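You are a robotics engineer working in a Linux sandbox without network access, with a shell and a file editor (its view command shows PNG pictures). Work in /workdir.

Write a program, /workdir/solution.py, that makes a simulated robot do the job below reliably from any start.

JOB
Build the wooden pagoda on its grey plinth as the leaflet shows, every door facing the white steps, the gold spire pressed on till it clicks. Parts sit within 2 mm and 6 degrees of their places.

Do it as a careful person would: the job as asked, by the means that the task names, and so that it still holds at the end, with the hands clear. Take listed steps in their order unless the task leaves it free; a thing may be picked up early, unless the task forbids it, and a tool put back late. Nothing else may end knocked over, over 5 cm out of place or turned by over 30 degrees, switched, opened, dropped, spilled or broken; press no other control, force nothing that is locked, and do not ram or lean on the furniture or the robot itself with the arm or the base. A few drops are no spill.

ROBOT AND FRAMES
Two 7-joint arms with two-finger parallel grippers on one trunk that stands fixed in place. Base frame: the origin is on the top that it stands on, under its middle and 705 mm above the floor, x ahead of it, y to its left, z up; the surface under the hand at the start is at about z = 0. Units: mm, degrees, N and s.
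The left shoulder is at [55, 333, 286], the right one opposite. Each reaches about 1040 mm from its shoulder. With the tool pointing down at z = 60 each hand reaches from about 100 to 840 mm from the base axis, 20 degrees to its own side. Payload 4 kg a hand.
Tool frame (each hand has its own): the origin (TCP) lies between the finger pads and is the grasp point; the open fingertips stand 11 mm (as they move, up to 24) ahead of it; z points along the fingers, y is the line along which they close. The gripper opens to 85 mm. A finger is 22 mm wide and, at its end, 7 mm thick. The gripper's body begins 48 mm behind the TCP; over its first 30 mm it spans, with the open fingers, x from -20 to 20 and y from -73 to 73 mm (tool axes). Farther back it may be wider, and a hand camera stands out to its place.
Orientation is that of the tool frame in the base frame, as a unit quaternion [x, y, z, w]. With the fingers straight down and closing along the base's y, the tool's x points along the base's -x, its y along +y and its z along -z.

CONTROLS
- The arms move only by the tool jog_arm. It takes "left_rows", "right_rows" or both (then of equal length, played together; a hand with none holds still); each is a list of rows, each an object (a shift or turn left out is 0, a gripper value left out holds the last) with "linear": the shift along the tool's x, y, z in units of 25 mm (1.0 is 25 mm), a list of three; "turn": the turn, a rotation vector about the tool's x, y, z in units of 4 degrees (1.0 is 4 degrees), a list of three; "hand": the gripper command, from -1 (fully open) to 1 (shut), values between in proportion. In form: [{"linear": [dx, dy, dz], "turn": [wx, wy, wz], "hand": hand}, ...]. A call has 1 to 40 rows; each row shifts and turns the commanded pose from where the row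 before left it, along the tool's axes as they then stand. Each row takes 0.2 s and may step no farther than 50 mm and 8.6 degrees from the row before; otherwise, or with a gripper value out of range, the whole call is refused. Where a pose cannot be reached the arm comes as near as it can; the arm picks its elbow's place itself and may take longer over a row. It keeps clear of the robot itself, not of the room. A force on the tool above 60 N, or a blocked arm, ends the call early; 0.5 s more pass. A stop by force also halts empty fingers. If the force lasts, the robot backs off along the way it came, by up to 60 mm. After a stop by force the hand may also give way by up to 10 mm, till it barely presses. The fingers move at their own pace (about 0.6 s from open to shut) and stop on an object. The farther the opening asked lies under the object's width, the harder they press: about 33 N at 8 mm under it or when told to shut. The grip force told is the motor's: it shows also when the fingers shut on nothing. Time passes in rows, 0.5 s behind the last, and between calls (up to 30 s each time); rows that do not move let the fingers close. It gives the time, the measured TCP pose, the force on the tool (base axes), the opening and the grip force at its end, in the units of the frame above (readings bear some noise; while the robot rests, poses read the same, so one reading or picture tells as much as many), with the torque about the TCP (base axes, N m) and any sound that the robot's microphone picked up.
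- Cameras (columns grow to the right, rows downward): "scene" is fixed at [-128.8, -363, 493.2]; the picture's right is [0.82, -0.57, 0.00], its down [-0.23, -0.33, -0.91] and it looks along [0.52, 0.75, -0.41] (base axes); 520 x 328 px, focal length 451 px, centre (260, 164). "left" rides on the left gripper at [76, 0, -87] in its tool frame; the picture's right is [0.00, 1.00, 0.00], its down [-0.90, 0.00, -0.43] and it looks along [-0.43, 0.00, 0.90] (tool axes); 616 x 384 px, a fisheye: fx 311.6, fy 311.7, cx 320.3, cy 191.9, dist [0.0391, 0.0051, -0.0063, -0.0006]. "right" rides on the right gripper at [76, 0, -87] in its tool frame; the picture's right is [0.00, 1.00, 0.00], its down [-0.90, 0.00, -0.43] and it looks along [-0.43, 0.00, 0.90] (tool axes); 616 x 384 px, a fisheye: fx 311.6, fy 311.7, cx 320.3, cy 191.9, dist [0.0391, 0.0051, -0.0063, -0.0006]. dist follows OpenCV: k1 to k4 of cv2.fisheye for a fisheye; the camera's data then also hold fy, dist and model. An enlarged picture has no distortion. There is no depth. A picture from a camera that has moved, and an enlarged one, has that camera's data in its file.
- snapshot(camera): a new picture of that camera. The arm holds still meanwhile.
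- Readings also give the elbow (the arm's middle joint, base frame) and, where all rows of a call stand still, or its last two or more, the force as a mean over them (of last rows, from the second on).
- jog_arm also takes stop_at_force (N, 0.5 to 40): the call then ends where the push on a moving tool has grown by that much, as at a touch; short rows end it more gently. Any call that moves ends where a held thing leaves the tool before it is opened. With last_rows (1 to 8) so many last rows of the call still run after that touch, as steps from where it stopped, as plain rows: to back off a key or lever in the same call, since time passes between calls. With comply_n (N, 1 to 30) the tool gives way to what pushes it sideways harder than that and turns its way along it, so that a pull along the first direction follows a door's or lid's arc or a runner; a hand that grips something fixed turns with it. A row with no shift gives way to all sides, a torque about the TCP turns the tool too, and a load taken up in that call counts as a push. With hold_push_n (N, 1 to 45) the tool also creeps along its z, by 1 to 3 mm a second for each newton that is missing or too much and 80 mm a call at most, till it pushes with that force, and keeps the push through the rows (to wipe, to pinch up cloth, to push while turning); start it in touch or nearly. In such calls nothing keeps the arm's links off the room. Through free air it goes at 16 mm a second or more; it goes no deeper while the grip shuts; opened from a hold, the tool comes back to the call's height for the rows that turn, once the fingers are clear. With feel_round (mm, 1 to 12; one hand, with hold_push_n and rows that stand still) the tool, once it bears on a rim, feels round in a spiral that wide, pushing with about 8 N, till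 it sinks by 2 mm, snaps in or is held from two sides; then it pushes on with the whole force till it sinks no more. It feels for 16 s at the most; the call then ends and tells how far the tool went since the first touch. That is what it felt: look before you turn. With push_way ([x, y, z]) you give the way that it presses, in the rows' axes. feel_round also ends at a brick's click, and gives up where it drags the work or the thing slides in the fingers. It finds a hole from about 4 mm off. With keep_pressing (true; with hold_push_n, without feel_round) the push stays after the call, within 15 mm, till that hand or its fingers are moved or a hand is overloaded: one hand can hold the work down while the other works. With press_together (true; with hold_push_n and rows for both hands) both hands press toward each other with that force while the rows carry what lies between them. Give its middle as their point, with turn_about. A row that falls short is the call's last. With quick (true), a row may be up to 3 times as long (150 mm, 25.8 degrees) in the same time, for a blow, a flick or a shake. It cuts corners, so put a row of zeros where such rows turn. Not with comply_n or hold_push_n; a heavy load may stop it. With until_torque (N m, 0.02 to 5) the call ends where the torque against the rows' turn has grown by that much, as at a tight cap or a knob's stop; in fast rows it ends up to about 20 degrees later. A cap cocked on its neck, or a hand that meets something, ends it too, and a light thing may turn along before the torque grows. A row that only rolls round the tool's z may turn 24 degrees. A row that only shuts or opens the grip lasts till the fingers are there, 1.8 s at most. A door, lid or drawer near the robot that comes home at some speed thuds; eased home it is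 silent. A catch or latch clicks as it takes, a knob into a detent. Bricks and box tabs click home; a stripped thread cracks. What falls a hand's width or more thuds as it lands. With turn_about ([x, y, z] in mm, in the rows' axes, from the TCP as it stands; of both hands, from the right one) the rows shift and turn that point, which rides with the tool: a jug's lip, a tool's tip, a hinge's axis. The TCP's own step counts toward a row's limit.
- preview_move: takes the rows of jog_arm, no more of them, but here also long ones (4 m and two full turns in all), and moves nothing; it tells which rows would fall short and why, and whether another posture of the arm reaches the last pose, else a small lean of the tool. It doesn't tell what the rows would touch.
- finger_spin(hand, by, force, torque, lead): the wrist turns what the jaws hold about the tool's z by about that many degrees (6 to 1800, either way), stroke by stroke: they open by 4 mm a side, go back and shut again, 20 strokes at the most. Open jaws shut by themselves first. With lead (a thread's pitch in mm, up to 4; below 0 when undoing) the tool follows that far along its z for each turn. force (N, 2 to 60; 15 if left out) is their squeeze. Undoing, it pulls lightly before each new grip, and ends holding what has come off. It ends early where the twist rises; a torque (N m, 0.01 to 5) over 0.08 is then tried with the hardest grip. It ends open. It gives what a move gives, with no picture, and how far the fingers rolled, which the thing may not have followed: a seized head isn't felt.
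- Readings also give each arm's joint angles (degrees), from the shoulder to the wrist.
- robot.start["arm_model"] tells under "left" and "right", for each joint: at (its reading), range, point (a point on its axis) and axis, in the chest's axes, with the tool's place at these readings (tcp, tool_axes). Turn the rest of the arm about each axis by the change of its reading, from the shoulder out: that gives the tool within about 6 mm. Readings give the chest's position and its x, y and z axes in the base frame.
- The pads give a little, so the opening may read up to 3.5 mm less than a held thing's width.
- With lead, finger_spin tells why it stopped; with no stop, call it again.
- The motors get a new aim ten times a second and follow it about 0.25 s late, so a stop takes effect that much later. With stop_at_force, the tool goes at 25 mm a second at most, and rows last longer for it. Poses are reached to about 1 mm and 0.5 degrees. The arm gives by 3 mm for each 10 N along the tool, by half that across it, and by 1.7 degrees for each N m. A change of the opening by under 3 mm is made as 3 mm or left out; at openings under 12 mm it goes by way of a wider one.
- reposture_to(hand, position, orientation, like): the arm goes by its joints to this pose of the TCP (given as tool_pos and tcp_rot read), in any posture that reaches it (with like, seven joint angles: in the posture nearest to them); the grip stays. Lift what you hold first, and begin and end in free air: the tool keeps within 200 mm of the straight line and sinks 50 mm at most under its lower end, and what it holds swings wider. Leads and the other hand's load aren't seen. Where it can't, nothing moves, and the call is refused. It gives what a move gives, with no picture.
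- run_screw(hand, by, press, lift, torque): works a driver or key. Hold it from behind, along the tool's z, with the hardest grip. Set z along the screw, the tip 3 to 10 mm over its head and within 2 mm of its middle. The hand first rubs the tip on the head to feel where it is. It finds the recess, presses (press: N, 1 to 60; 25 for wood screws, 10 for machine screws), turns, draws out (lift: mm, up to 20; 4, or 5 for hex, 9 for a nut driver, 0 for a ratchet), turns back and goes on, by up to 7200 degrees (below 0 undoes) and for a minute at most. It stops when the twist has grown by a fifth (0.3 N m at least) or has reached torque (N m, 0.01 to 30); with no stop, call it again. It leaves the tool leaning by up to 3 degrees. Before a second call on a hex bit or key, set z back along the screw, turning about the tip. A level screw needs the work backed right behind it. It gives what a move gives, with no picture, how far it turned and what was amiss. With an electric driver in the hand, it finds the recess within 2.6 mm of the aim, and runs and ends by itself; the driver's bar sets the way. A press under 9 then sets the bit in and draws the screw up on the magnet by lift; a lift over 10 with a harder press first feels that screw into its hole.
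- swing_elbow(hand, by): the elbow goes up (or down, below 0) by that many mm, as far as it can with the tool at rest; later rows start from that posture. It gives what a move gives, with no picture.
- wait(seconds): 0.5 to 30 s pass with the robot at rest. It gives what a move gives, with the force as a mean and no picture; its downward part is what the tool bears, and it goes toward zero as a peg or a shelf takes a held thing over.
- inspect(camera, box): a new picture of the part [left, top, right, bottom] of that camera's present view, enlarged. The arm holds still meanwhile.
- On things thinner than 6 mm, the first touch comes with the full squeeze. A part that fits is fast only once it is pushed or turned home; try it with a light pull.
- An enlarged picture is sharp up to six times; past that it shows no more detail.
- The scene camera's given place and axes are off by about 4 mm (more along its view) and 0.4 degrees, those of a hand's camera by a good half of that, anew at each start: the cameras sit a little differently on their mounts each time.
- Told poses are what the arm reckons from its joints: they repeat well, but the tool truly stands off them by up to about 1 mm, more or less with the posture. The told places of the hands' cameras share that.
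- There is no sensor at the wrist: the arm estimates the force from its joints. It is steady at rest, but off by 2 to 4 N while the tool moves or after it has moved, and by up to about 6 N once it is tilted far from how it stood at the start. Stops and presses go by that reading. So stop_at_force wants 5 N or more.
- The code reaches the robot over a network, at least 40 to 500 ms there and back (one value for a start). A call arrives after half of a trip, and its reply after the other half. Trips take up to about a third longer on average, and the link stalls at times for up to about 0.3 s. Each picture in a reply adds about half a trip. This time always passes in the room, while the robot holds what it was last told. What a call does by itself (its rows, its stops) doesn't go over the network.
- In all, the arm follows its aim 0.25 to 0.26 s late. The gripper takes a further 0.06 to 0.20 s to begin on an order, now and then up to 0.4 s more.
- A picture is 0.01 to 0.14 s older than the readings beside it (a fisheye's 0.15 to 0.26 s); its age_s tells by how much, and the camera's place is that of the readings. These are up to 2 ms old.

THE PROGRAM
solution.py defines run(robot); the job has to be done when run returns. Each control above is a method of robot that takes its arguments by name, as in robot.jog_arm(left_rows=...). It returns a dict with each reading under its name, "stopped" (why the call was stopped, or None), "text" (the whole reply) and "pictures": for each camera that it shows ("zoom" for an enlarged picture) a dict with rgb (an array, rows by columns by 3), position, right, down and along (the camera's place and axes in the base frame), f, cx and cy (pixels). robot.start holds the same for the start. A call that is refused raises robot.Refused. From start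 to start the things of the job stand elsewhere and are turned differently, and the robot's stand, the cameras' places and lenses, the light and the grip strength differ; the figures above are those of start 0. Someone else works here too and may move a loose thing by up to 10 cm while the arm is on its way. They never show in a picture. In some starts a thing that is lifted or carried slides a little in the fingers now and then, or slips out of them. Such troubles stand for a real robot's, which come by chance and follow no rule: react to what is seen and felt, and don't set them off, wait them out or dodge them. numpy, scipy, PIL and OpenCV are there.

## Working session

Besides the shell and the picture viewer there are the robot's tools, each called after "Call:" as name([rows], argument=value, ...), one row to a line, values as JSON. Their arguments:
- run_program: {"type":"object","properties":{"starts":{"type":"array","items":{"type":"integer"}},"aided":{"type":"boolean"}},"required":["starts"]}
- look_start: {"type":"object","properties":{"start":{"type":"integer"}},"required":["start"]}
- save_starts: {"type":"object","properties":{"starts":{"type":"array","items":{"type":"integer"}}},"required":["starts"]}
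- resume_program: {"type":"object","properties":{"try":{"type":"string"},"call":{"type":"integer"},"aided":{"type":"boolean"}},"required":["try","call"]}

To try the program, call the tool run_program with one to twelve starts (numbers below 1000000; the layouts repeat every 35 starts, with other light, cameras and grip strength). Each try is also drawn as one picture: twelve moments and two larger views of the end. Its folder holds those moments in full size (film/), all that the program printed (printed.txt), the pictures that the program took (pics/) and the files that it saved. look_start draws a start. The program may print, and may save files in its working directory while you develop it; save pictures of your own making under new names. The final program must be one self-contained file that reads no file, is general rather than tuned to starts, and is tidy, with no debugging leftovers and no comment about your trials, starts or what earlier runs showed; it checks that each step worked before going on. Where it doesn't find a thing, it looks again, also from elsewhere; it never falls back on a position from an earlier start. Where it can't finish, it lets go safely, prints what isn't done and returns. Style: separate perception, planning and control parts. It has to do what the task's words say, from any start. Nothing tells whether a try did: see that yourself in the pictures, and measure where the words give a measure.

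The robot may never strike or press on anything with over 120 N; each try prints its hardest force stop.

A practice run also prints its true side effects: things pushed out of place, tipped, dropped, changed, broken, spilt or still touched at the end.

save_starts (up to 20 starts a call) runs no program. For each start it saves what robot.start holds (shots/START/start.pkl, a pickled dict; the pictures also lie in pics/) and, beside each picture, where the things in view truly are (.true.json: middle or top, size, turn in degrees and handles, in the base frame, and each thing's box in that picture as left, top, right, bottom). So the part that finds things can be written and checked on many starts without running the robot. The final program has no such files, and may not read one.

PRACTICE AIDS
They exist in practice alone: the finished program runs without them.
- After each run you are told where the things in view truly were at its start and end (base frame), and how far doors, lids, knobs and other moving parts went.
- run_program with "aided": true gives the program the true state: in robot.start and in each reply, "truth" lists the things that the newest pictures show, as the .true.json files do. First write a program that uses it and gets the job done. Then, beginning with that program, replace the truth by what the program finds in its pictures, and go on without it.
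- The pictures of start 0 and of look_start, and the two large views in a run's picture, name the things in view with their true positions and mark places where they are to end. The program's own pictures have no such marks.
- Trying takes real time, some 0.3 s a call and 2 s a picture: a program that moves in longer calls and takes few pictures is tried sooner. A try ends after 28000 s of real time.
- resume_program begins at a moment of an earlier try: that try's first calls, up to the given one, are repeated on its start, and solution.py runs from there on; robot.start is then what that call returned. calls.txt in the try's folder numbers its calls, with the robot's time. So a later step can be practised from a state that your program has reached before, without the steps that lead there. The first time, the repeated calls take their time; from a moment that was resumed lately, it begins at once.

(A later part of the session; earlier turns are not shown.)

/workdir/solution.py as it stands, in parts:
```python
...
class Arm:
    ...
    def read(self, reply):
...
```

Call:
run_program(starts=[1057,1058,1059,1060,1061,1062,1063,1064,1065,1066,1067,1068])

```text
start 1057: the program ran to its end; ended at 415 s after 249 calls; force stops 0; side effects: none; picture: runs/036_start1057/film.png
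truly, at the start (base frame, mm): pagoda plinth middle [354.0, -53.0, 17.0], turned -100.0 degrees; large pagoda storey middle [198.0, 206.0, 28.0], turned -29.0 degrees; large pagoda roof middle [315.0, 292.0, 24.0], turned -103.0 degrees; medium pagoda storey middle [270.0, -204.0, 28.0], turned -169.0 degrees; medium pagoda roof middle [372.0, -238.0, 24.0], turned -90.0 degrees; small pagoda storey middle [275.0, -288.0, 28.0], turned -101.0 degrees; small pagoda roof middle [289.0, 164.0, 24.0], turned -101.0 degrees; pagoda spire middle [216.0, 300.0, 26.0], turned -109.0 degrees; leaflet middle [554.0, -134.0, 133.0], turned -92.0 degrees; teal fish ball middle [478.0, 284.0, 52.0], turned -90.0 degrees; green and orange spiky ball middle [579.0, 269.0, 59.0], turned 11.0 degrees; pink and blue spiky ball middle [535.0, 369.0, 59.0], turned 13.0 degrees; wooden play tray middle [328.0, -240.0, 7.0], turned -87.0 degrees; clear scalloped dish middle [531.0, 308.0, 15.0], turned -90.0 degrees; grey plush raccoon middle [719.0, 226.0, 90.0]; red plush dog middle [717.0, 406.0, 103.0]
truly, at the end (base frame, mm): pagoda plinth middle [354.0, -53.0, 17.0], turned -100.0 degrees; large pagoda storey middle [359.0, -53.0, 46.0], turned -99.0 degrees; large pagoda roof middle [359.0, -53.0, 76.0], turned -9.0 degrees; medium pagoda storey middle [359.0, -53.0, 106.0], turned -99.0 degrees; medium pagoda roof middle [358.0, -53.0, 136.0], turned -9.0 degrees; small pagoda storey middle [358.0, -53.0, 166.0], turned -99.0 degrees; small pagoda roof middle [359.0, -53.0, 196.0], turned -99.0 degrees; pagoda spire middle [359.0, -53.0, 226.0], turned -117.0 degrees; curtain middle [532.0, 544.0, 681.0], its own corners [[800.0, 584.0, 9.0], [304.0, 438.0, 9.0], [340.0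, 454.0, 1655.0], [793.0, 585.0, 1655.0]], 2% lying open
truly, parts that move: left birch drawer slides from 0 (shut) to 304 (open) mm: 0 at the start, 0 to 0 on the way, 0 at the end
Setback: the fingers met something on their way to the large roof.
The pagoda is built.

start 1058: the program ran to its end; ended at 444 s after 266 calls; force stops 0; side effects: none; picture: runs/036_start1058/film.png
truly, at the start (base frame, mm): pagoda plinth middle [328.0, -70.0, 17.0], turned 63.0 degrees; large pagoda storey middle [246.0, 188.0, 28.0], turned -12.0 degrees; large pagoda roof middle [332.0, 306.0, 24.0], turned -86.0 degrees; medium pagoda storey middle [267.0, -227.0, 28.0], turned -171.0 degrees; medium pagoda roof middle [367.0, -266.0, 24.0], turned -92.0 degrees; small pagoda storey middle [268.0, -311.0, 28.0], turned -103.0 degrees; small pagoda roof middle [346.0, 175.0, 24.0], turned -84.0 degrees; pagoda spire middle [235.0, 284.0, 26.0], turned -92.0 degrees; leaflet middle [596.0, -121.0, 133.0], turned -92.0 degrees; teal fish ball middle [478.0, 284.0, 52.0], turned -90.0 degrees; green and orange spiky ball middle [579.0, 269.0, 59.0], turned 11.0 degrees; wooden play tray middle [298.0, 242.0, 7.0], turned -92.0 degrees; wooden play tray middle [323.0, -267.0, 7.0], turned -89.0 degrees; clear scalloped dish middle [531.0, 308.0, 15.0], turned -90.0 degrees; pink and blue spiky ball middle [535.0, 369.0, 59.0], turned 13.0 degrees; grey plush raccoon middle [719.0, 226.0, 90.0]
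truly, at the end (base frame, mm): pagoda plinth middle [329.0, -70.0, 17.0], turned 64.0 degrees; large pagoda storey middle [325.0, -68.0, 46.0], turned 64.0 degrees; large pagoda roof middle [325.0, -68.0, 76.0], turned -26.0 degrees; medium pagoda storey middle [326.0, -68.0, 106.0], turned 64.0 degrees; medium pagoda roof middle [325.0, -68.0, 136.0], turned -27.0 degrees; small pagoda storey middle [325.0, -68.0, 166.0], turned 63.0 degrees; small pagoda roof middle [325.0, -69.0, 196.0], turned -117.0 degrees; pagoda spire middle [325.0, -69.0, 226.0], turned -155.0 degrees; curtain middle [532.0, 544.0, 681.0], its own corners [[800.0, 584.0, 9.0], [304.0, 438.0, 9.0], [340.0, 454.0, 1655.0], [793.0, 585.0, 1655.0]], 2% lying open
The pagoda is built.

start 1059: the program ran to its end; ended at 336 s after 218 calls; force stops 0; side effects: none; picture: runs/036_start1059/film.png
truly, at the start (base frame, mm): pagoda plinth middle [306.0, 367.0, 17.0], turned -180.0 degrees; large pagoda storey middle [232.0, 561.0, 28.0], turned -1.0 degrees; large pagoda roof middle [294.0, 692.0, 24.0], turned -75.0 degrees; medium pagoda storey middle [279.0, 229.0, 28.0], turned -171.0 degrees; medium pagoda roof middle [379.0, 191.0, 24.0], turned -92.0 degrees; small pagoda storey middle [280.0, 145.0, 28.0], turned -103.0 degrees; small pagoda roof middle [332.0, 567.0, 24.0], turned -73.0 degrees; pagoda spire middle [203.0, 652.0, 26.0], turned -81.0 degrees; yellow stacking ring middle [500.0, 25.0, 61.0], turned -90.0 degrees; orange stacking ring middle [500.0, 25.0, 43.0], turned -90.0 degrees; red stacking ring middle [500.0, 25.0, 25.0], turned -90.0 degrees; ring stacker middle [500.0, 25.0, 72.0], turned -90.0 degrees; green stacking ring middle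 [365.0, 35.0, 9.0], turned -90.0 degrees; wooden play tray middle [273.0, 623.0, 7.0], turned -81.0 degrees; shape sorter lid middle [463.0, -165.0, 89.0], turned to -0.0 degrees (shut 0.0, open 115.0); wooden play tray middle [335.0, 190.0, 7.0], turned -89.0 degrees
truly, at the end (base frame, mm): pagoda plinth middle [306.0, 367.0, 17.0], turned -180.0 degrees; large pagoda storey middle [306.0, 363.0, 46.0], turned -180.0 degrees; large pagoda roof middle [306.0, 362.0, 76.0], turned -90.0 degrees; medium pagoda storey middle [306.0, 362.0, 106.0], turned -179.0 degrees; medium pagoda roof middle [306.0, 363.0, 136.0], turned -89.0 degrees; small pagoda storey middle [306.0, 362.0, 166.0], turned -179.0 degrees; small pagoda roof middle [306.0, 362.0, 196.0], turned -89.0 degrees; pagoda spire middle [306.0, 362.0, 226.0], turned -139.0 degrees
truly, parts that move: shape sorter lid turns from 0 (shut) to 115 (open) degrees: -0 at the start, -0 to -0 on the way, -0 at the end; music box drum turns from 0 (shut) to 360 (open) degrees: -0 at the start, -0 to -0 on the way, -0 at the end; music box crank turns from 0 (shut) to 360 (open) degrees: -0 at the start, -0 to -0 on the way, -0 at the end
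The pagoda is built.

start 1060: the program ran to its end; ended at 394 s after 225 calls; force stops 0; side effects: none; picture: runs/036_start1060/film.png
truly, at the start (base frame, mm): pagoda plinth middle [232.0, -82.0, 17.0], turned 107.0 degrees; large pagoda storey middle [182.0, 113.0, 28.0], turned -9.0 degrees; large pagoda roof middle [261.0, 235.0, 24.0], turned -83.0 degrees; medium pagoda storey middle [226.0, -236.0, 28.0], turned -173.0 degrees; medium pagoda roof middle [325.0, -279.0, 24.0], turned -94.0 degrees; small pagoda storey middle [224.0, -320.0, 28.0], turned -105.0 degrees; small pagoda roof middle [282.0, 105.0, 24.0], turned -81.0 degrees; pagoda spire middle [166.0, 207.0, 26.0], turned -89.0 degrees; leaflet middle [513.0, -134.0, 133.0], turned -93.0 degrees; teal fish ball middle [428.0, 234.0, 52.0], turned -90.0 degrees; green and orange spiky ball middle [529.0, 219.0, 59.0], turned 11.0 degrees; grey plush raccoon middle [669.0, 176.0, 90.0]; pink and blue spiky ball middle [485.0, 319.0, 59.0], turned 13.0 degrees; clear scalloped dish middle [481.0, 258.0, 15.0], turned -90.0 degrees; yellow stacking ring middle [450.0, -475.0, 61.0], turned -90.0 degrees; wooden play tray middle [231.0, 169.0, 7.0], turned -89.0 degrees
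truly, at the end (base frame, mm): pagoda plinth middle [229.0, -87.0, 17.0], turned 106.0 degrees; large pagoda storey middle [224.0, -88.0, 46.0], turned 106.0 degrees; large pagoda roof middle [225.0, -88.0, 76.0], turned -164.0 degrees; medium pagoda storey middle [225.0, -88.0, 106.0], turned 106.0 degrees; medium pagoda roof middle [224.0, -88.0, 136.0], turned -74.0 degrees; small pagoda storey middle [224.0, -89.0, 166.0], turned 106.0 degrees; small pagoda roof middle [224.0, -89.0, 196.0], turned -74.0 degrees; pagoda spire middle [224.0, -89.0, 226.0], turned -127.0 degrees; curtain middle [481.0, 494.0, 681.0], its own corners [[750.0, 534.0, 9.0], [244.0, 393.0, 10.0], [290.0, 404.0, 1655.0], [743.0, 535.0, 1655.0]], 2% lying open
The pagoda is built.

start 1061: the program ran to its end; ended at 436 s after 230 calls; force stops 0; side effects: none; picture: runs/036_start1061/film.png
truly, at the start (base frame, mm): pagoda plinth middle [239.0, -34.0, 17.0], turned 170.0 degrees; large pagoda storey middle [247.0, 173.0, 28.0], turned -6.0 degrees; large pagoda roof middle [319.0, 299.0, 24.0], turned -80.0 degrees; medium pagoda storey middle [248.0, -187.0, 28.0], turned -174.0 degrees; medium pagoda roof middle [347.0, -230.0, 24.0], turned -95.0 degrees; small pagoda storey middle [245.0, -271.0, 28.0], turned -106.0 degrees; small pagoda roof middle [347.0, 170.0, 24.0], turned -78.0 degrees; pagoda spire middle [226.0, 267.0, 26.0], turned -86.0 degrees; leaflet middle [543.0, -129.0, 133.0], turned -90.0 degrees; teal fish ball middle [478.0, 284.0, 52.0], turned -90.0 degrees; pink and blue spiky ball middle [535.0, 369.0, 59.0], turned 13.0 degrees; green and orange spiky ball middle [579.0, 269.0, 59.0], turned 11.0 degrees; clear scalloped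 dish middle [531.0, 308.0, 15.0], turned -90.0 degrees; wooden play tray middle [303.0, -229.0, 7.0], turned -92.0 degrees; wooden play tray middle [292.0, 232.0, 7.0], turned -86.0 degrees; grey plush raccoon middle [719.0, 226.0, 90.0]
truly, at the end (base frame, mm): pagoda plinth middle [236.0, -38.0, 17.0], turned 170.0 degrees; large pagoda storey middle [236.0, -42.0, 46.0], turned 170.0 degrees; large pagoda roof middle [235.0, -42.0, 76.0], turned -10.0 degrees; medium pagoda storey middle [235.0, -42.0, 106.0], turned 169.0 degrees; medium pagoda roof middle [235.0, -42.0, 136.0], turned -11.0 degrees; small pagoda storey middle [235.0, -42.0, 166.0], turned 169.0 degrees; small pagoda roof middle [235.0, -42.0, 196.0], turned -101.0 degrees; pagoda spire middle [235.0, -42.0, 226.0], turned -122.0 degrees; curtain middle [532.0, 544.0, 681.0], its own corners [[800.0, 584.0, 9.0], [304.0, 441.0, 9.0], [340.0, 454.0, 1655.0], [793.0, 585.0, 1655.0]], 2% lying open
The pagoda is built.

start 1062: the program ran to its end; ended at 382 s after 224 calls; force stops 0; side effects: none; picture: runs/036_start1062/film.png
truly, at the start (base frame, mm): pagoda plinth middle [345.0, -52.0, 17.0], turned -142.0 degrees; large pagoda storey middle [206.0, 191.0, 28.0], turned -12.0 degrees; large pagoda roof middle [293.0, 307.0, 24.0], turned -86.0 degrees; medium pagoda storey middle [273.0, -212.0, 28.0], turned -175.0 degrees; medium pagoda roof middle [371.0, -257.0, 24.0], turned -96.0 degrees; small pagoda storey middle [269.0, -296.0, 28.0], turned -107.0 degrees; small pagoda roof middle [306.0, 177.0, 24.0], turned -84.0 degrees; pagoda spire middle [196.0, 286.0, 26.0], turned -92.0 degrees; teal fish ball middle [478.0, 284.0, 52.0], turned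 -90.0 degrees; green and orange spiky ball middle [579.0, 269.0, 59.0], turned 11.0 degrees; pink and blue spiky ball middle [535.0, 369.0, 59.0], turned 13.0 degrees; leaflet middle [578.0, -67.0, 133.0], turned -90.0 degrees; clear scalloped dish middle [531.0, 308.0, 15.0], turned -90.0 degrees; grey plush raccoon middle [719.0, 226.0, 90.0]; red plush dog middle [717.0, 406.0, 103.0]; wooden play tray middle [327.0, -255.0, 7.0], turned -93.0 degrees
truly, at the end (base frame, mm): pagoda plinth middle [345.0, -52.0, 17.0], turned -142.0 degrees; large pagoda storey middle [348.0, -55.0, 46.0], turned -142.0 degrees; large pagoda roof middle [348.0, -56.0, 76.0], turned -52.0 degrees; medium pagoda storey middle [348.0, -56.0, 106.0], turned -142.0 degrees; medium pagoda roof middle [348.0, -55.0, 136.0], turned -52.0 degrees; small pagoda storey middle [348.0, -56.0, 166.0], turned -142.0 degrees; small pagoda roof middle [349.0, -56.0, 196.0], turned -142.0 degrees; pagoda spire middle [349.0, -56.0, 226.0], turned -87.0 degrees; curtain middle [532.0, 544.0, 681.0], its own corners [[800.0, 584.0, 9.0], [311.0, 439.0, 9.0], [340.0, 454.0, 1655.0], [793.0, 585.0, 1655.0]], 2% lying open
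The pagoda is built.

start 1063: the program ran to its end; ended at 420 s after 242 calls; force stops 0; side effects: none; picture: runs/036_start1063/film.png
truly, at the start (base frame, mm): pagoda plinth middle [284.0, -40.0, 17.0], turned -33.0 degrees; large pagoda storey middle [243.0, 155.0, 28.0], turned -10.0 degrees; large pagoda roof middle [325.0, 275.0, 24.0], turned -84.0 degrees; medium pagoda storey middle [253.0, -231.0, 28.0], turned -164.0 degrees; medium pagoda roof middle [357.0, -258.0, 24.0], turned -85.0 degrees; small pagoda storey middle [264.0, -315.0, 28.0], turned -96.0 degrees; small pagoda roof middle [343.0, 145.0, 24.0], turned -82.0 degrees; pagoda spire middle [229.0, 250.0, 26.0], turned -90.0 degrees; teal fish ball middle [478.0, 284.0, 52.0], turned -90.0 degrees; green and orange spiky ball middle [579.0, 269.0, 59.0], turned 11.0 degrees; leaflet middle [605.0, -132.0, 133.0], turned -91.0 degrees; pink and blue spiky ball middle [535.0, 369.0, 59.0], turned 13.0 degrees; grey plush raccoon middle [719.0, 226.0, 90.0]; clear scalloped dish middle [531.0, 308.0, 15.0], turned -90.0 degrees; yellow stacking ring middle [500.0, -425.0, 61.0], turned -90.0 degrees; orange stacking ring middle [500.0, -425.0, 43.0], turned -90.0 degrees
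truly, at the end (base frame, mm): pagoda plinth middle [284.0, -40.0, 17.0], turned -33.0 degrees; large pagoda storey middle [286.0, -36.0, 46.0], turned -33.0 degrees; large pagoda roof middle [287.0, -36.0, 76.0], turned -33.0 degrees; medium pagoda storey middle [287.0, -36.0, 106.0], turned -33.0 degrees; medium pagoda roof middle [286.0, -36.0, 136.0], turned -32.0 degrees; small pagoda storey middle [286.0, -37.0, 166.0], turned -32.0 degrees; small pagoda roof middle [286.0, -37.0, 196.0], turned -122.0 degrees; pagoda spire middle [286.0, -37.0, 226.0], turned -110.0 degrees; curtain middle [532.0, 544.0, 681.0], its own corners [[800.0, 584.0, 9.0], [315.0, 438.0, 9.0], [340.0, 454.0, 1655.0], [793.0, 585.0, 1655.0]], 2% lying open
Setback: the fingers met something on their way to the large roof.
The pagoda is built.

start 1064: the program ran to its end; ended at 345 s after 230 calls; force stops 0; side effects: none; picture: runs/036_start1064/film.png
truly, at the start (base frame, mm): pagoda plinth middle [238.0, 381.0, 17.0], turned -24.0 degrees; large pagoda storey middle [228.0, 594.0, 28.0], turned -1.0 degrees; large pagoda roof middle [289.0, 726.0, 24.0], turned -75.0 degrees; medium pagoda storey middle [231.0, 226.0, 28.0], turned -170.0 degrees; medium pagoda roof middle [332.0, 189.0, 24.0], turned -91.0 degrees; small pagoda storey middle [234.0, 142.0, 28.0], turned -102.0 degrees; small pagoda roof middle [328.0, 601.0, 24.0], turned -73.0 degrees; pagoda spire middle [198.0, 686.0, 26.0], turned -81.0 degrees; yellow stacking ring middle [500.0, 25.0, 61.0], turned -90.0 degrees; shape sorter lid middle [463.0, -165.0, 89.0], turned to -0.0 degrees (shut 0.0, open 115.0); orange stacking ring middle [500.0, 25.0, 43.0], turned -90.0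 degrees; green stacking ring middle [365.0, 35.0, 9.0], turned -90.0 degrees; red stacking ring middle [500.0, 25.0, 25.0], turned -90.0 degrees; red cube block middle [330.0, -90.0, 16.0], turned -90.0 degrees; blue stacking ring middle [285.0, -20.0, 9.0], turned -90.0 degrees; wooden play tray middle [268.0, 657.0, 7.0], turned -81.0 degrees
truly, at the end (base frame, mm): pagoda plinth middle [239.0, 382.0, 17.0], turned -24.0 degrees; large pagoda storey middle [241.0, 386.0, 46.0], turned -24.0 degrees; large pagoda roof middle [241.0, 386.0, 76.0], turned -114.0 degrees; medium pagoda storey middle [241.0, 386.0, 106.0], turned -25.0 degrees; medium pagoda roof middle [241.0, 386.0, 136.0], turned -115.0 degrees; small pagoda storey middle [241.0, 386.0, 166.0], turned -25.0 degrees; small pagoda roof middle [241.0, 386.0, 196.0], turned -115.0 degrees; pagoda spire middle [241.0, 386.0, 226.0], turned -137.0 degrees
truly, parts that move: shape sorter lid turns from 0 (shut) to 115 (open) degrees: -0 at the start, -0 to -0 on the way, -0 at the end; music box drum turns from 0 (shut) to 360 (open) degrees: -0 at the start, -0 to -0 on the way, -0 at the end; music box crank turns from 0 (shut) to 360 (open) degrees: -0 at the start, -0 to -0 on the way, -0 at the end
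The pagoda is built.

start 1065: the program ran to its end; ended at 361 s after 221 calls; force stops 0; side effects: none; picture: runs/036_start1065/film.png
truly, at the start (base frame, mm): pagoda plinth middle [327.0, 437.0, 17.0], turned 31.0 degrees; large pagoda storey middle [196.0, 703.0, 28.0], turned -22.0 degrees; large pagoda roof middle [300.0, 804.0, 24.0], turned -96.0 degrees; medium pagoda storey middle [243.0, 281.0, 28.0], turned -173.0 degrees; medium pagoda roof middle [342.0, 238.0, 24.0], turned -94.0 degrees; small pagoda storey middle [241.0, 197.0, 28.0], turned -105.0 degrees; small pagoda roof middle [292.0, 673.0, 24.0], turned -94.0 degrees; pagoda spire middle [201.0, 799.0, 26.0], turned -102.0 degrees; shape sorter lid middle [463.0, -115.0, 89.0], turned to -0.0 degrees (shut 0.0, open 115.0); yellow stacking ring middle [500.0, 75.0, 61.0], turned -90.0 degrees; red cube block middle [330.0, -40.0, 16.0], turned -90.0 degrees; orange stacking ring middle [500.0, 75.0, 43.0], turned -90.0 degrees; green stacking ring middle [365.0, 85.0, 9.0], turned -90.0 degrees; blue stacking ring middle [285.0, 30.0, 9.0], turned -90.0 degrees; blue cylinder block middle [308.0, -93.0, 19.0], turned -73.0 degrees; shape sorter box middle [465.0, -115.0, 43.0], turned -90.0 degrees
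truly, at the end (base frame, mm): pagoda plinth middle [328.0, 435.0, 17.0], turned 31.0 degrees; large pagoda storey middle [326.0, 439.0, 46.0], turned 31.0 degrees; large pagoda roof middle [326.0, 439.0, 76.0], turned -58.0 degrees; medium pagoda storey middle [326.0, 439.0, 106.0], turned 32.0 degrees; medium pagoda roof middle [326.0, 439.0, 136.0], turned -58.0 degrees; small pagoda storey middle [326.0, 439.0, 166.0], turned 32.0 degrees; small pagoda roof middle [326.0, 439.0, 196.0], turned -148.0 degrees; pagoda spire middle [326.0, 439.0, 226.0], turned -157.0 degrees
truly, parts that move: shape sorter lid turns from 0 (shut) to 115 (open) degrees: -0 at the start, -0 to -0 on the way, -0 at the end; top grey drawer slides from 0 (shut) to 296 (open) mm: 0 at the start, 0 to 0 on the way, 0 at the end; music box crank turns from 0 (shut) to 360 (open) degrees: -0 at the start, -0 to -0 on the way, -0 at the end; music box drum turns from 0 (shut) to 360 (open) degrees: -0 at the start, -0 to -0 on the way, -0 at the end; small spray bottle trigger turns from 0 (shut) to 20 (open) degrees: -0 at the start, -0 to -0 on the way, -0 at the end
The pagoda is built.

start 1066: the program ran to its end; ended at 406 s after 215 calls; force stops 0; side effects: none; picture: runs/036_start1066/film.png
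truly, at the start (base frame, mm): pagoda plinth middle [236.0, 410.0, 17.0], turned 151.0 degrees; large pagoda storey middle [238.0, 602.0, 28.0], turned 3.0 degrees; large pagoda roof middle [292.0, 737.0, 24.0], turned -71.0 degrees; medium pagoda storey middle [281.0, 247.0, 28.0], turned -171.0 degrees; medium pagoda roof middle [382.0, 210.0, 24.0], turned -92.0 degrees; small pagoda storey middle [284.0, 163.0, 28.0], turned -103.0 degrees; small pagoda roof middle [338.0, 615.0, 24.0], turned -69.0 degrees; pagoda spire middle [204.0, 692.0, 26.0], turned -77.0 degrees; yellow stacking ring middle [500.0, 25.0, 61.0], turned -90.0 degrees; orange stacking ring middle [500.0, 25.0, 43.0], turned -90.0 degrees; red stacking ring middle [500.0, 25.0, 25.0], turned -90.0 degrees; ring stacker middle [500.0, 25.0, 72.0], turned -90.0 degrees; green stacking ring middle [365.0, 35.0, 9.0], turned -90.0 degrees; shape sorter lid middle [463.0, -165.0, 89.0], turned to -0.0 degrees (shut 0.0, open 115.0); wooden play tray middle [338.0, 209.0, 7.0], turned -89.0 degrees; wooden play tray middle [275.0, 667.0, 7.0], turned -77.0 degrees
truly, at the end (base frame, mm): pagoda plinth middle [236.0, 410.0, 17.0], turned 151.0 degrees; large pagoda storey middle [234.0, 406.0, 46.0], turned 151.0 degrees; large pagoda roof middle [234.0, 406.0, 76.0], turned -29.0 degrees; medium pagoda storey middle [234.0, 406.0, 106.0], turned 151.0 degrees; medium pagoda roof middle [234.0, 405.0, 136.0], turned -28.0 degrees; small pagoda storey middle [234.0, 405.0, 166.0], turned 152.0 degrees; small pagoda roof middle [234.0, 405.0, 196.0], turned -28.0 degrees; pagoda spire middle [234.0, 405.0, 226.0], turned -100.0 degrees
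truly, parts that move: shape sorter lid turns from 0 (shut) to 115 (open) degrees: -0 at the start, -0 to -0 on the way, -0 at the end; music box drum turns from 0 (shut) to 360 (open) degrees: -0 at the start, -0 to -0 on the way, -0 at the end; music box crank turns from 0 (shut) to 360 (open) degrees: -0 at the start, -0 to -0 on the way, -0 at the end
The pagoda is built.

start 1067: the program ran to its end; ended at 526 s after 308 calls; force stops 0; side effects: none; picture: runs/036_start1067/film.png
truly, at the start (base frame, mm): pagoda plinth middle [230.0, -75.0, 17.0], turned -122.0 degrees; large pagoda storey middle [235.0, 190.0, 28.0], turned -2.0 degrees; large pagoda roof middle [299.0, 321.0, 24.0], turned -76.0 degrees; medium pagoda storey middle [266.0, -234.0, 28.0], turned -173.0 degrees; medium pagoda roof middle [366.0, -276.0, 24.0], turned -94.0 degrees; small pagoda storey middle [265.0, -318.0, 28.0], turned -105.0 degrees; small pagoda roof middle [336.0, 195.0, 24.0], turned -74.0 degrees; pagoda spire middle [208.0, 282.0, 26.0], turned -82.0 degrees; teal fish ball middle [478.0, 284.0, 52.0], turned -90.0 degrees; leaflet middle [573.0, -128.0, 133.0], turned -95.0 degrees; pink and blue spiky ball middle [535.0, 369.0, 59.0], turned 13.0 degrees; green and orange spiky ball middle [579.0, 269.0, 59.0], turned 11.0 degrees; clear scalloped dish middle [531.0, 308.0, 15.0], turned -90.0 degrees; grey plush raccoon middle [719.0, 226.0, 90.0]; red plush dog middle [717.0, 406.0, 103.0]; wooden play tray middle [322.0, -275.0, 7.0], turned -91.0 degrees
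truly, at the end (base frame, mm): pagoda plinth middle [232.0, -77.0, 17.0], turned -122.0 degrees; large pagoda storey middle [236.0, -80.0, 46.0], turned -122.0 degrees; large pagoda roof middle [235.0, -80.0, 76.0], turned -122.0 degrees; medium pagoda storey middle [236.0, -79.0, 106.0], turned -122.0 degrees; medium pagoda roof middle [236.0, -79.0, 136.0], turned -32.0 degrees; small pagoda storey middle [236.0, -79.0, 166.0], turned -121.0 degrees; small pagoda roof middle [236.0, -79.0, 196.0], turned -121.0 degrees; pagoda spire middle [236.0, -79.0, 226.0], turned -111.0 degrees; curtain middle [532.0, 544.0, 681.0], its own corners [[800.0, 584.0, 9.0], [304.0, 438.0, 9.0], [340.0, 454.0, 1655.0], [793.0, 585.0, 1655.0]], 2% lying open
The pagoda is built.

start 1068: the program ran to its end; ended at 369 s after 228 calls; force stops 0; side effects: none; picture: runs/036_start1068/film.png
truly, at the start (base frame, mm): pagoda plinth middle [274.0, 445.0, 17.0], turned -114.0 degrees; large pagoda storey middle [191.0, 655.0, 28.0], turned -3.0 degrees; large pagoda roof middle [258.0, 784.0, 24.0], turned -77.0 degrees; medium pagoda storey middle [181.0, 288.0, 28.0], turned -168.0 degrees; medium pagoda roof middle [283.0, 255.0, 24.0], turned -89.0 degrees; small pagoda storey middle [187.0, 204.0, 28.0], turned -100.0 degrees; small pagoda roof middle [292.0, 657.0, 24.0], turned -75.0 degrees; pagoda spire middle [166.0, 748.0, 26.0], turned -83.0 degrees; yellow stacking ring middle [450.0, 75.0, 61.0], turned -90.0 degrees; orange stacking ring middle [450.0, 75.0, 43.0], turned -90.0 degrees; red stacking ring middle [450.0, 75.0, 25.0], turned -90.0 degrees; ring stacker middle [450.0, 75.0, 72.0], turned -90.0 degrees; shape sorter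 lid middle [413.0, -115.0, 89.0], turned to -0.0 degrees (shut 0.0, open 115.0); wooden play tray middle [234.0, 716.0, 7.0], turned -83.0 degrees; green stacking ring middle [315.0, 85.0, 9.0], turned -90.0 degrees; shape sorter box middle [415.0, -115.0, 43.0], turned -90.0 degrees
truly, at the end (base frame, mm): pagoda plinth middle [274.0, 445.0, 17.0], turned -114.0 degrees; large pagoda storey middle [278.0, 444.0, 46.0], turned -114.0 degrees; large pagoda roof middle [278.0, 444.0, 76.0], turned -114.0 degrees; medium pagoda storey middle [278.0, 445.0, 106.0], turned -114.0 degrees; medium pagoda roof middle [278.0, 445.0, 136.0], turned -24.0 degrees; small pagoda storey middle [278.0, 445.0, 166.0], turned -114.0 degrees; small pagoda roof middle [278.0, 444.0, 196.0], turned -24.0 degrees; pagoda spire middle [278.0, 444.0, 226.0], turned -137.0 degrees
truly, parts that move: shape sorter lid turns from 0 (shut) to 115 (open) degrees: -0 at the start, -0 to -0 on the way, -0 at the end; top grey drawer slides from 0 (shut) to 296 (open) mm: 0 at the start, 0 to 0 on the way, 0 at the end; music box crank turns from 0 (shut) to 360 (open) degrees: -0 at the start, -0 to -0 on the way, -0 at the end; music box drum turns from 0 (shut) to 360 (open) degrees: -0 at the start, -0 to -0 on the way, -0 at the end; middle grey drawer slides from 0 (shut) to 296 (open) mm: 0 at the start, 0 to 0 on the way, 0 at the end; left birch drawer slides from 0 (shut) to 304 (open) mm: 0 at the start, 0 to 0 on the way, 0 at the end
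The pagoda is built.
```

```bash
cd /workdir && ls -la solution.py && wc -l solution.py && python -c "import ast;ast.parse(open('solution.py').read());print('ok')" && grep -n -i -E "open\(|pickle|truth|imwrite|\.save|debug" solution.py | head; cat t18.py; ls -d */*036* 2>/dev/null | head -20
```

```text
-rw-r--r-- 1 agent agent 94181 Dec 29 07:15 solution.py
1934 solution.py
ok
import sys, json, glob, numpy as np
from PIL import Image
from solution import *
np.set_printoptions(suppress=True, precision=1)
def check(d, x, y, yaw):
    files = sorted(glob.glob(d + "/pics/*zoom*.png"))
    foot = np.array([x, y, 0]) + spin(UP, yaw) @ (0, 4.5, 0)
    places = [upright(foot + UP * sum(p.seat for p in KIT[:k]), yaw) for k in range(len(KIT))]
    out = []
    for f in files[-3], files[-1]:
        data = json.load(open(f[:-4] + ".json")); data["rgb"] = np.array(Image.open(f).convert("RGB"))
        pic = Picture(data)
        bodies = lambda part: [(p.solids + p.extras, T) for p, T in zip(KIT, places) if p is not part]
        s = [measure(pic, KIT[k], places[k], PLUMB_DOUBT, bodies(KIT[k])) for k in (0, 2, 4, 6)]
        out.append([(one.pose - s[0].pose)[:2, 3] for one in s[1:]])
        agree = min(one.agreement for one in s)
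    m = np.mean(out, 0)
    print(d, "large/medium/small roof off axis:", np.linalg.norm(m, axis=1), m.ravel(), round(agree, 2))
for line in sys.stdin:
    d, *v = line.split(); check("runs/" + d, *map(float, v))
runs/034_start1036
runs/036_start1057
runs/036_start1058
runs/036_start1059
runs/036_start1060
runs/036_start1061
runs/036_start1062
runs/036_start1063
runs/036_start1064
runs/036_start1065
runs/036_start1066
runs/036_start1067
runs/036_start1068
```

```bash
cd /workdir && printf '%s\n' "036_start1057 354 -53 -100" "036_start1058 329 -70 64" "036_start1059 306 367 -180" "036_start1060 229 -87 106" "036_start1061 236 -38 170" "036_start1062 345 -52 -142" "036_start1063 284 -40 -33" "036_start1064 239 382 -24" "036_start1065 328 435 31" "036_start1066 236 410 151" "036_start1067 232 -77 -122" "036_start1068 274 445 -114" | timeout 500 python t18.py
```

```text
runs/036_start1057 large/medium/small roof off axis: [0.6 0.5 0.5] [-0.3  0.5 -0.4  0.4 -0.5  0.3] 0.9
runs/036_start1058 large/medium/small roof off axis: [0.7 0.6 0.8] [ 0.7  0.3  0.6  0.1  0.6 -0.5] 0.93
runs/036_start1059 large/medium/small roof off axis: [0.7 0.3 0.9] [-0.  -0.7 -0.2  0.3 -0.6 -0.8] 0.96
runs/036_start1060 large/medium/small roof off axis: [0.5 0.3 0.7] [ 0.4  0.3 -0.3  0.1 -0.  -0.7] 0.96
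runs/036_start1061 large/medium/small roof off axis: [0.4 0.4 1. ] [-0.4  0.   0.1 -0.4 -0.9  0.5] 0.92
runs/036_start1062 large/medium/small roof off axis: [0.5 1.8 1.4] [ 0.2  0.5  1.5 -0.9  1.1 -0.9] 0.84
runs/036_start1063 large/medium/small roof off axis: [0.9 0.6 0.2] [ 0.8  0.4  0.6 -0.1 -0.1 -0.2] 0.94
runs/036_start1064 large/medium/small roof off axis: [0.6 0.8 0.9] [ 0.6  0.2  0.8 -0.   0.3  0.9] 0.95
runs/036_start1065 large/medium/small roof off axis: [0.1 0.2 0.6] [-0.  -0.  -0.2  0.1 -0.1 -0.5] 0.95
runs/036_start1066 large/medium/small roof off axis: [0.7 1.1 0.6] [ 0.7 -0.3  0.2 -1.1  0.2 -0.6] 0.96
runs/036_start1067 large/medium/small roof off axis: [3.9 1.7 2.5] [ 1.6 -3.6  1.6  0.8  2.3  1.1] 0.0
runs/036_start1068 large/medium/small roof off axis: [0.1 0.6 0.6] [-0.1  0.1 -0.   0.6 -0.2  0.5] 0.93
```

```bash
cd /workdir/runs/036_start1067 && ls . && ls pics | tail -20 && cat printed.txt && tail -25 calls.txt | cut -c1-220; ls ../036_start1066/pics | tail -14; ls film
```

```text
calls.txt
film
film.png
pics
printed.txt
solution.py
315_zoom.json
315_zoom.png
321_zoom.json
321_zoom.png
325_zoom.json
325_zoom.png
326_zoom.json
326_zoom.png
329_zoom.json
329_zoom.png
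330_zoom.json
330_zoom.png
332_zoom.json
332_zoom.png
335_zoom.json
335_zoom.png
338_zoom.json
338_zoom.png
346_zoom.json
346_zoom.png
The pagoda is built.
284 487.7 s reposture_to
285 488.8 s wait
286 488.9 s inspect
287 489.4 s inspect
288 498.4 s reposture_to
289 499.5 s wait
290 499.6 s inspect
291 500.1 s inspect
292 506.1 s reposture_to
293 506.2 s inspect
294 508.1 s jog_arm
295 510.7 s jog_arm
296 510.8 s inspect
297 512.0 s jog_arm
298 513.2 s jog_arm
299 513.3 s inspect
300 514.5 s jog_arm
301 515.3 s jog_arm
302 516.1 s jog_arm
303 517.1 s jog_arm
304 518.4 s jog_arm
305 519.9 s jog_arm
306 520.0 s inspect
307 523.0 s reposture_to
308 525.5 s reposture_to
227_zoom.json
227_zoom.png
230_zoom.json
230_zoom.png
243_zoom.json
243_zoom.png
246_zoom.json
246_zoom.png
247_zoom.json
247_zoom.png
251_zoom.json
251_zoom.png
252_zoom.json
252_zoom.png
00_0s.png
01_33s.png
02_49s.png
03_74s.png
04_116s.png
05_155s.png
06_185s.png
07_233s.png
08_292s.png
09_369s.png
10_433s.png
11_526s.png
```

```bash
cd /workdir && cat runs/036_start1067/calls.txt | awk '{print $1,$2,$4}' | tail -110 | tr '\n' ';'; echo; ls runs/036_start1067/pics/*.png | xargs -n1 basename | tr '\n' ' '; echo; grep -n "^def \|^class \|    def " solution.py | sed -n '60,220p'
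```

```text
199 349.9 inspect;200 350.4 inspect;201 351.8 jog_arm;202 353.0 jog_arm;203 353.1 inspect;204 354.8 jog_arm;205 357.8 jog_arm;206 359.0 jog_arm;207 360.2 jog_arm;208 361.4 jog_arm;209 363.8 jog_arm;210 368.0 jog_arm;211 368.8 jog_arm;212 370.0 jog_arm;213 371.2 jog_arm;214 372.8 jog_arm;215 372.9 inspect;216 377.1 reposture_to;217 378.2 wait;218 378.3 inspect;219 378.8 inspect;220 387.9 reposture_to;221 389.1 wait;222 389.2 inspect;223 389.7 inspect;224 395.8 reposture_to;225 395.9 inspect;226 397.9 jog_arm;227 400.7 jog_arm;228 400.8 inspect;229 402.0 jog_arm;230 403.5 jog_arm;231 403.6 inspect;232 404.8 jog_arm;233 405.6 jog_arm;234 406.5 jog_arm;235 407.5 jog_arm;236 408.7 jog_arm;237 410.2 jog_arm;238 410.3 inspect;239 414.6 reposture_to;240 415.7 wait;241 415.8 inspect;242 416.3 inspect;243 425.4 reposture_to;244 426.5 wait;245 426.6 inspect;246 427.1 inspect;247 433.1 reposture_to;248 433.2 inspect;249 435.2 jog_arm;250 438.0 jog_arm;251 438.1 inspect;252 439.3 jog_arm;253 440.5 jog_arm;254 440.6 inspect;255 441.9 jog_arm;256 442.7 jog_arm;257 443.5 jog_arm;258 444.5 jog_arm;259 445.8 jog_arm;260 447.3 jog_arm;261 447.4 inspect;262 451.6 reposture_to;263 452.8 wait;264 452.9 inspect;265 453.4 inspect;266 462.5 reposture_to;267 463.6 wait;268 463.7 inspect;269 464.2 inspect;270 470.2 reposture_to;271 470.4 inspect;272 472.2 jog_arm;273 475.1 jog_arm;274 475.2 inspect;275 476.4 jog_arm;276 477.4 jog_arm;277 477.5 inspect;278 478.7 jog_arm;279 479.5 jog_arm;280 480.7 jog_arm;281 481.9 jog_arm;282 483.4 jog_arm;283 483.6 inspect;284 487.7 reposture_to;285 488.8 wait;286 488.9 inspect;287 489.4 inspect;288 498.4 reposture_to;289 499.5 wait;290 499.6 inspect;291 500.1 inspect;292 506.1 reposture_to;293 506.2 inspect;294 508.1 jog_arm;295 510.7 jog_arm;296 510.8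 inspect;297 512.0 jog_arm;298 513.2 jog_arm;299 513.3 inspect;300 514.5 jog_arm;301 515.3 jog_arm;302 516.1 jog_arm;303 517.1 jog_arm;304 518.4 jog_arm;305 519.9 jog_arm;306 520.0 inspect;307 523.0 reposture_to;308 525.5 reposture_to;
000_left.png 000_right.png 000_scene.png 005_zoom.png 011_zoom.png 012_zoom.png 013_zoom.png 014_zoom.png 016_zoom.png 017_zoom.png 018_zoom.png 020_zoom.png 021_zoom.png 022_zoom.png 023_zoom.png 024_zoom.png 026_zoom.png 033_zoom.png 038_zoom.png 042_zoom.png 047_zoom.png 051_zoom.png 052_zoom.png 055_zoom.png 065_zoom.png 069_zoom.png 073_zoom.png 077_zoom.png 081_zoom.png 082_zoom.png 085_zoom.png 093_zoom.png 099_zoom.png 103_zoom.png 107_zoom.png 112_zoom.png 113_zoom.png 116_zoom.png 124_zoom.png 130_zoom.png 134_zoom.png 138_zoom.png 143_zoom.png 144_zoom.png 147_zoom.png 155_zoom.png 158_zoom.png 165_zoom.png 167_zoom.png 171_zoom.png 175_zoom.png 179_zoom.png 180_zoom.png 184_zoom.png 191_zoom.png 195_zoom.png 198_zoom.png 202_zoom.png 207_zoom.png 208_zoom.png 211_zoom.png 218_zoom.png 221_zoom.png 224_zoom.png 228_zoom.png 232_zoom.png 233_zoom.png 236_zoom.png 249_zoom.png 252_zoom.png 253_zoom.png 257_zoom.png 258_zoom.png 260_zoom.png 263_zoom.png 266_zoom.png 274_zoom.png 277_zoom.png 278_zoom.png 281_zoom.png 282_zoom.png 285_zoom.png 288_zoom.png 291_zoom.png 298_zoom.png 301_zoom.png 302_zoom.png 306_zoom.png 307_zoom.png 309_zoom.png 312_zoom.png 315_zoom.png 321_zoom.png 325_zoom.png 326_zoom.png 329_zoom.png 330_zoom.png 332_zoom.png 335_zoom.png 338_zoom.png 346_zoom.png 
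502:def all_yaws(part, T):
508:def unexplained(picture, colour, covers):
520:def colour_patches(picture, part, level, covers, cell=1.5):
538:def lying(part, tip, roll=0.0, floor=TRAY_FLOOR):
544:def settled(part, T):
551:def fallen_stances(part, floor):
557:def set_in_line(part, stance, eye, point):
563:def matches(picture, part, stances, point, radius, covers):
573:def candidates(picture, part, stances, covers):
581:class Sighting:
588:    def quality(self):
592:    def good(self):
597:    def sure(self):
602:def best_of(sightings):
606:def judge(picture, part, guess, doubt, covers, axes=np.eye(3), reach=5.0):
613:def measure(picture, part, guess, doubt, covers, axes=np.eye(3)):
628:def recognise(picture, part, stances, point, doubt, covers):
635:def steps_show(picture, T):
637:    def brightness(ys, z):
644:def wall_kinds(picture, part, T, covers=()):
664:def read_fingers(picture, tool, opening):
686:class Kinematics:
689:    def __init__(self, model, chest):
703:    def _foot(self, j, point):
706:    def forward(self, q):
720:    def _angle(axis, a, b):
724:    def _angle_pair(self, j, a, b, side):
732:    def solve(self, tools, roll=0.0):
757:    def slack(self, q):
763:class Load:
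770:    def lean(self):
773:    def tool_for(self, T):
778:class Grips:
785:def hand_spheres(opening, load=None):
796:def arm_spheres(kinematics, q, opening, load=None):
806:class Room:
809:    def __init__(self, arms):
818:    def note(self, part, T):
823:    def forget(self, part, trace):
831:    def _enclose(self, part, T):
836:    def bodies(self, without=()):
839:    def crossing_height(self):
842:    def outside(self, points):
847:    def off_parts(self, centres, radii, without=()):
858:    def _off_robot(self, arm, centres, radii):
867:    def _off_surroundings(self, centres, radii):
880:    def clearance(self, arm, q, opening, load=None, without=(), floor=-np.inf):
890:    def strain(self, arm, tools, opening, load=None, without=()):
907:def raised(tools, height):
913:def drawn_back(tool, distance):
918:def line(A, B, step, turn=7.0):
925:def thinned(tools, step):
934:def swing(postures, step):
940:def climb(arm, tool, posture, height):
948:def keeps_gap(room, arm, first, last, gap):
957:def waypoints(room, arm, gap):
967:def detour(room, arm, first, last, gap):
969:    def length(postures):
983:def clear_climbs(room, arm, tool, posture, gap):
991:def plan_route(room, arm, goal, posture=None):
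1006:def wall_grips(part, steepest):
1024:def eave_grips(part, slants=(0, 12, 24, 36), depth=20):
1040:def on_edge(part, T):
1045:def mounting_grips(part):
1049:def righting_grips(part, T):
1056:def seats_like(part, T):
1061:def station_costs(room, arm, part, poses, grips):
1076:def transfer_costs(room, arm, part, grips, poses, goals, extra):
1083:def plan_transfer(room, part, grips, goals, extra=0.0):
1093:def plan_goal(room, arm, goals, extra=0.0):
1103:def plan_escape(room, arm, T):
1116:def free_spots(room, part, near):
1127:def righting_stages(part, now):
1139:def plan_stopovers(room, part, now, seats):
1160:def in_view(room, arm, tool, points, without=()):
1166:def views_of(point, distance):
1173:def plan_view(room, arms, tools, worth):
1186:def plan_opposite_views(room, foot):
1201:class Setback(Exception):
1205:class Slip(Setback):
1208:    def __init__(self, part, T):
1213:class Arm:
1216:    def __init__(self, robot, name):
1228:    def read(self, reply):
1242:    def carried(self):
1246:    def follow(self, tools, opening=None, **options):
1259:    def move(self, goal, step=30.0, opening=None, **options):
1262:    def feel_in(self, push):
1266:    def grip(self, opening):
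1269:    def pause(self):
1272:    def sweep(self, first, last, goal=None):
1281:    def reposture(self, q, goal=None):
1287:    def pixels(self, points, tool=None):
1292:    def covers(self, tool=None, load=True):
1298:    def picture(self, box):
1306:    def zoom(self, points, margin):
1315:    def calibrate(self):
1324:class Mover:
1327:    def __init__(self, robot):
1331:    def travel(self, arm, goal, posture=None):
1358:    def rest(self, arm):
1362:    def unfold(self):
1372:    def withdraw(arm):
1389:class Scout:
1392:    def __init__(self, mover):
1397:    def lose(self, part, T):
1401:    def record(self, part, T, picture, covers):
1410:    def note_walls(self, part, kinds):
1422:    def knows_front(self, part):
1425:    def ruled_out(self, part, point, decoys):
1433:    def scan(self, arm, stances, doubt):
1451:    def survey(self):
1460:    def look_from(self, tools, worth):
1469:    def confirm(self, part, T, eye, stances):
1473:        def worth(arm, tool):
1489:    def leads(self, arm, part):
1506:    def search(self, part):
1525:    def locate(self, arm, part, doubt=None):
1548:    def find_door(self, part):
1557:            def worth(arm, tool):
1572:    def measure_between_fingers(self, arm, part):
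1580:    def measure_offset(self, arm, parts):
1589:    def measure_load(self, arm):
1618:class Builder:
1621:    def __init__(self, robot):
1631:    def seat(self):
1635:    def note_tower(self):
1650:    def sits(self, part):
1661:    def stopovers(self, part, now):
1664:    def fetch(self, part):
1685:    def grasp(self, arm, load):
1714:    def release(self, arm):
1725:    def set_down(self, arm):
1730:    def put_aside(self, arm):
1741:    def sight_tower(self, arm, seat):
1751:        def worth(_, T):
1765:    def insert(self, arm, seat):
1767:        def height():
1785:    def press_spire(self, arm):
1805:    def slide_to(arm, point):
1812:    def mount(self, arm):
1831:    def plumb(self):
1857:    def survey(self):
1864:    def step(self):
1889:    def recover(self, trouble):
1904:    def finish(self):
1916:    def build(self):
1933:def run(robot):
```

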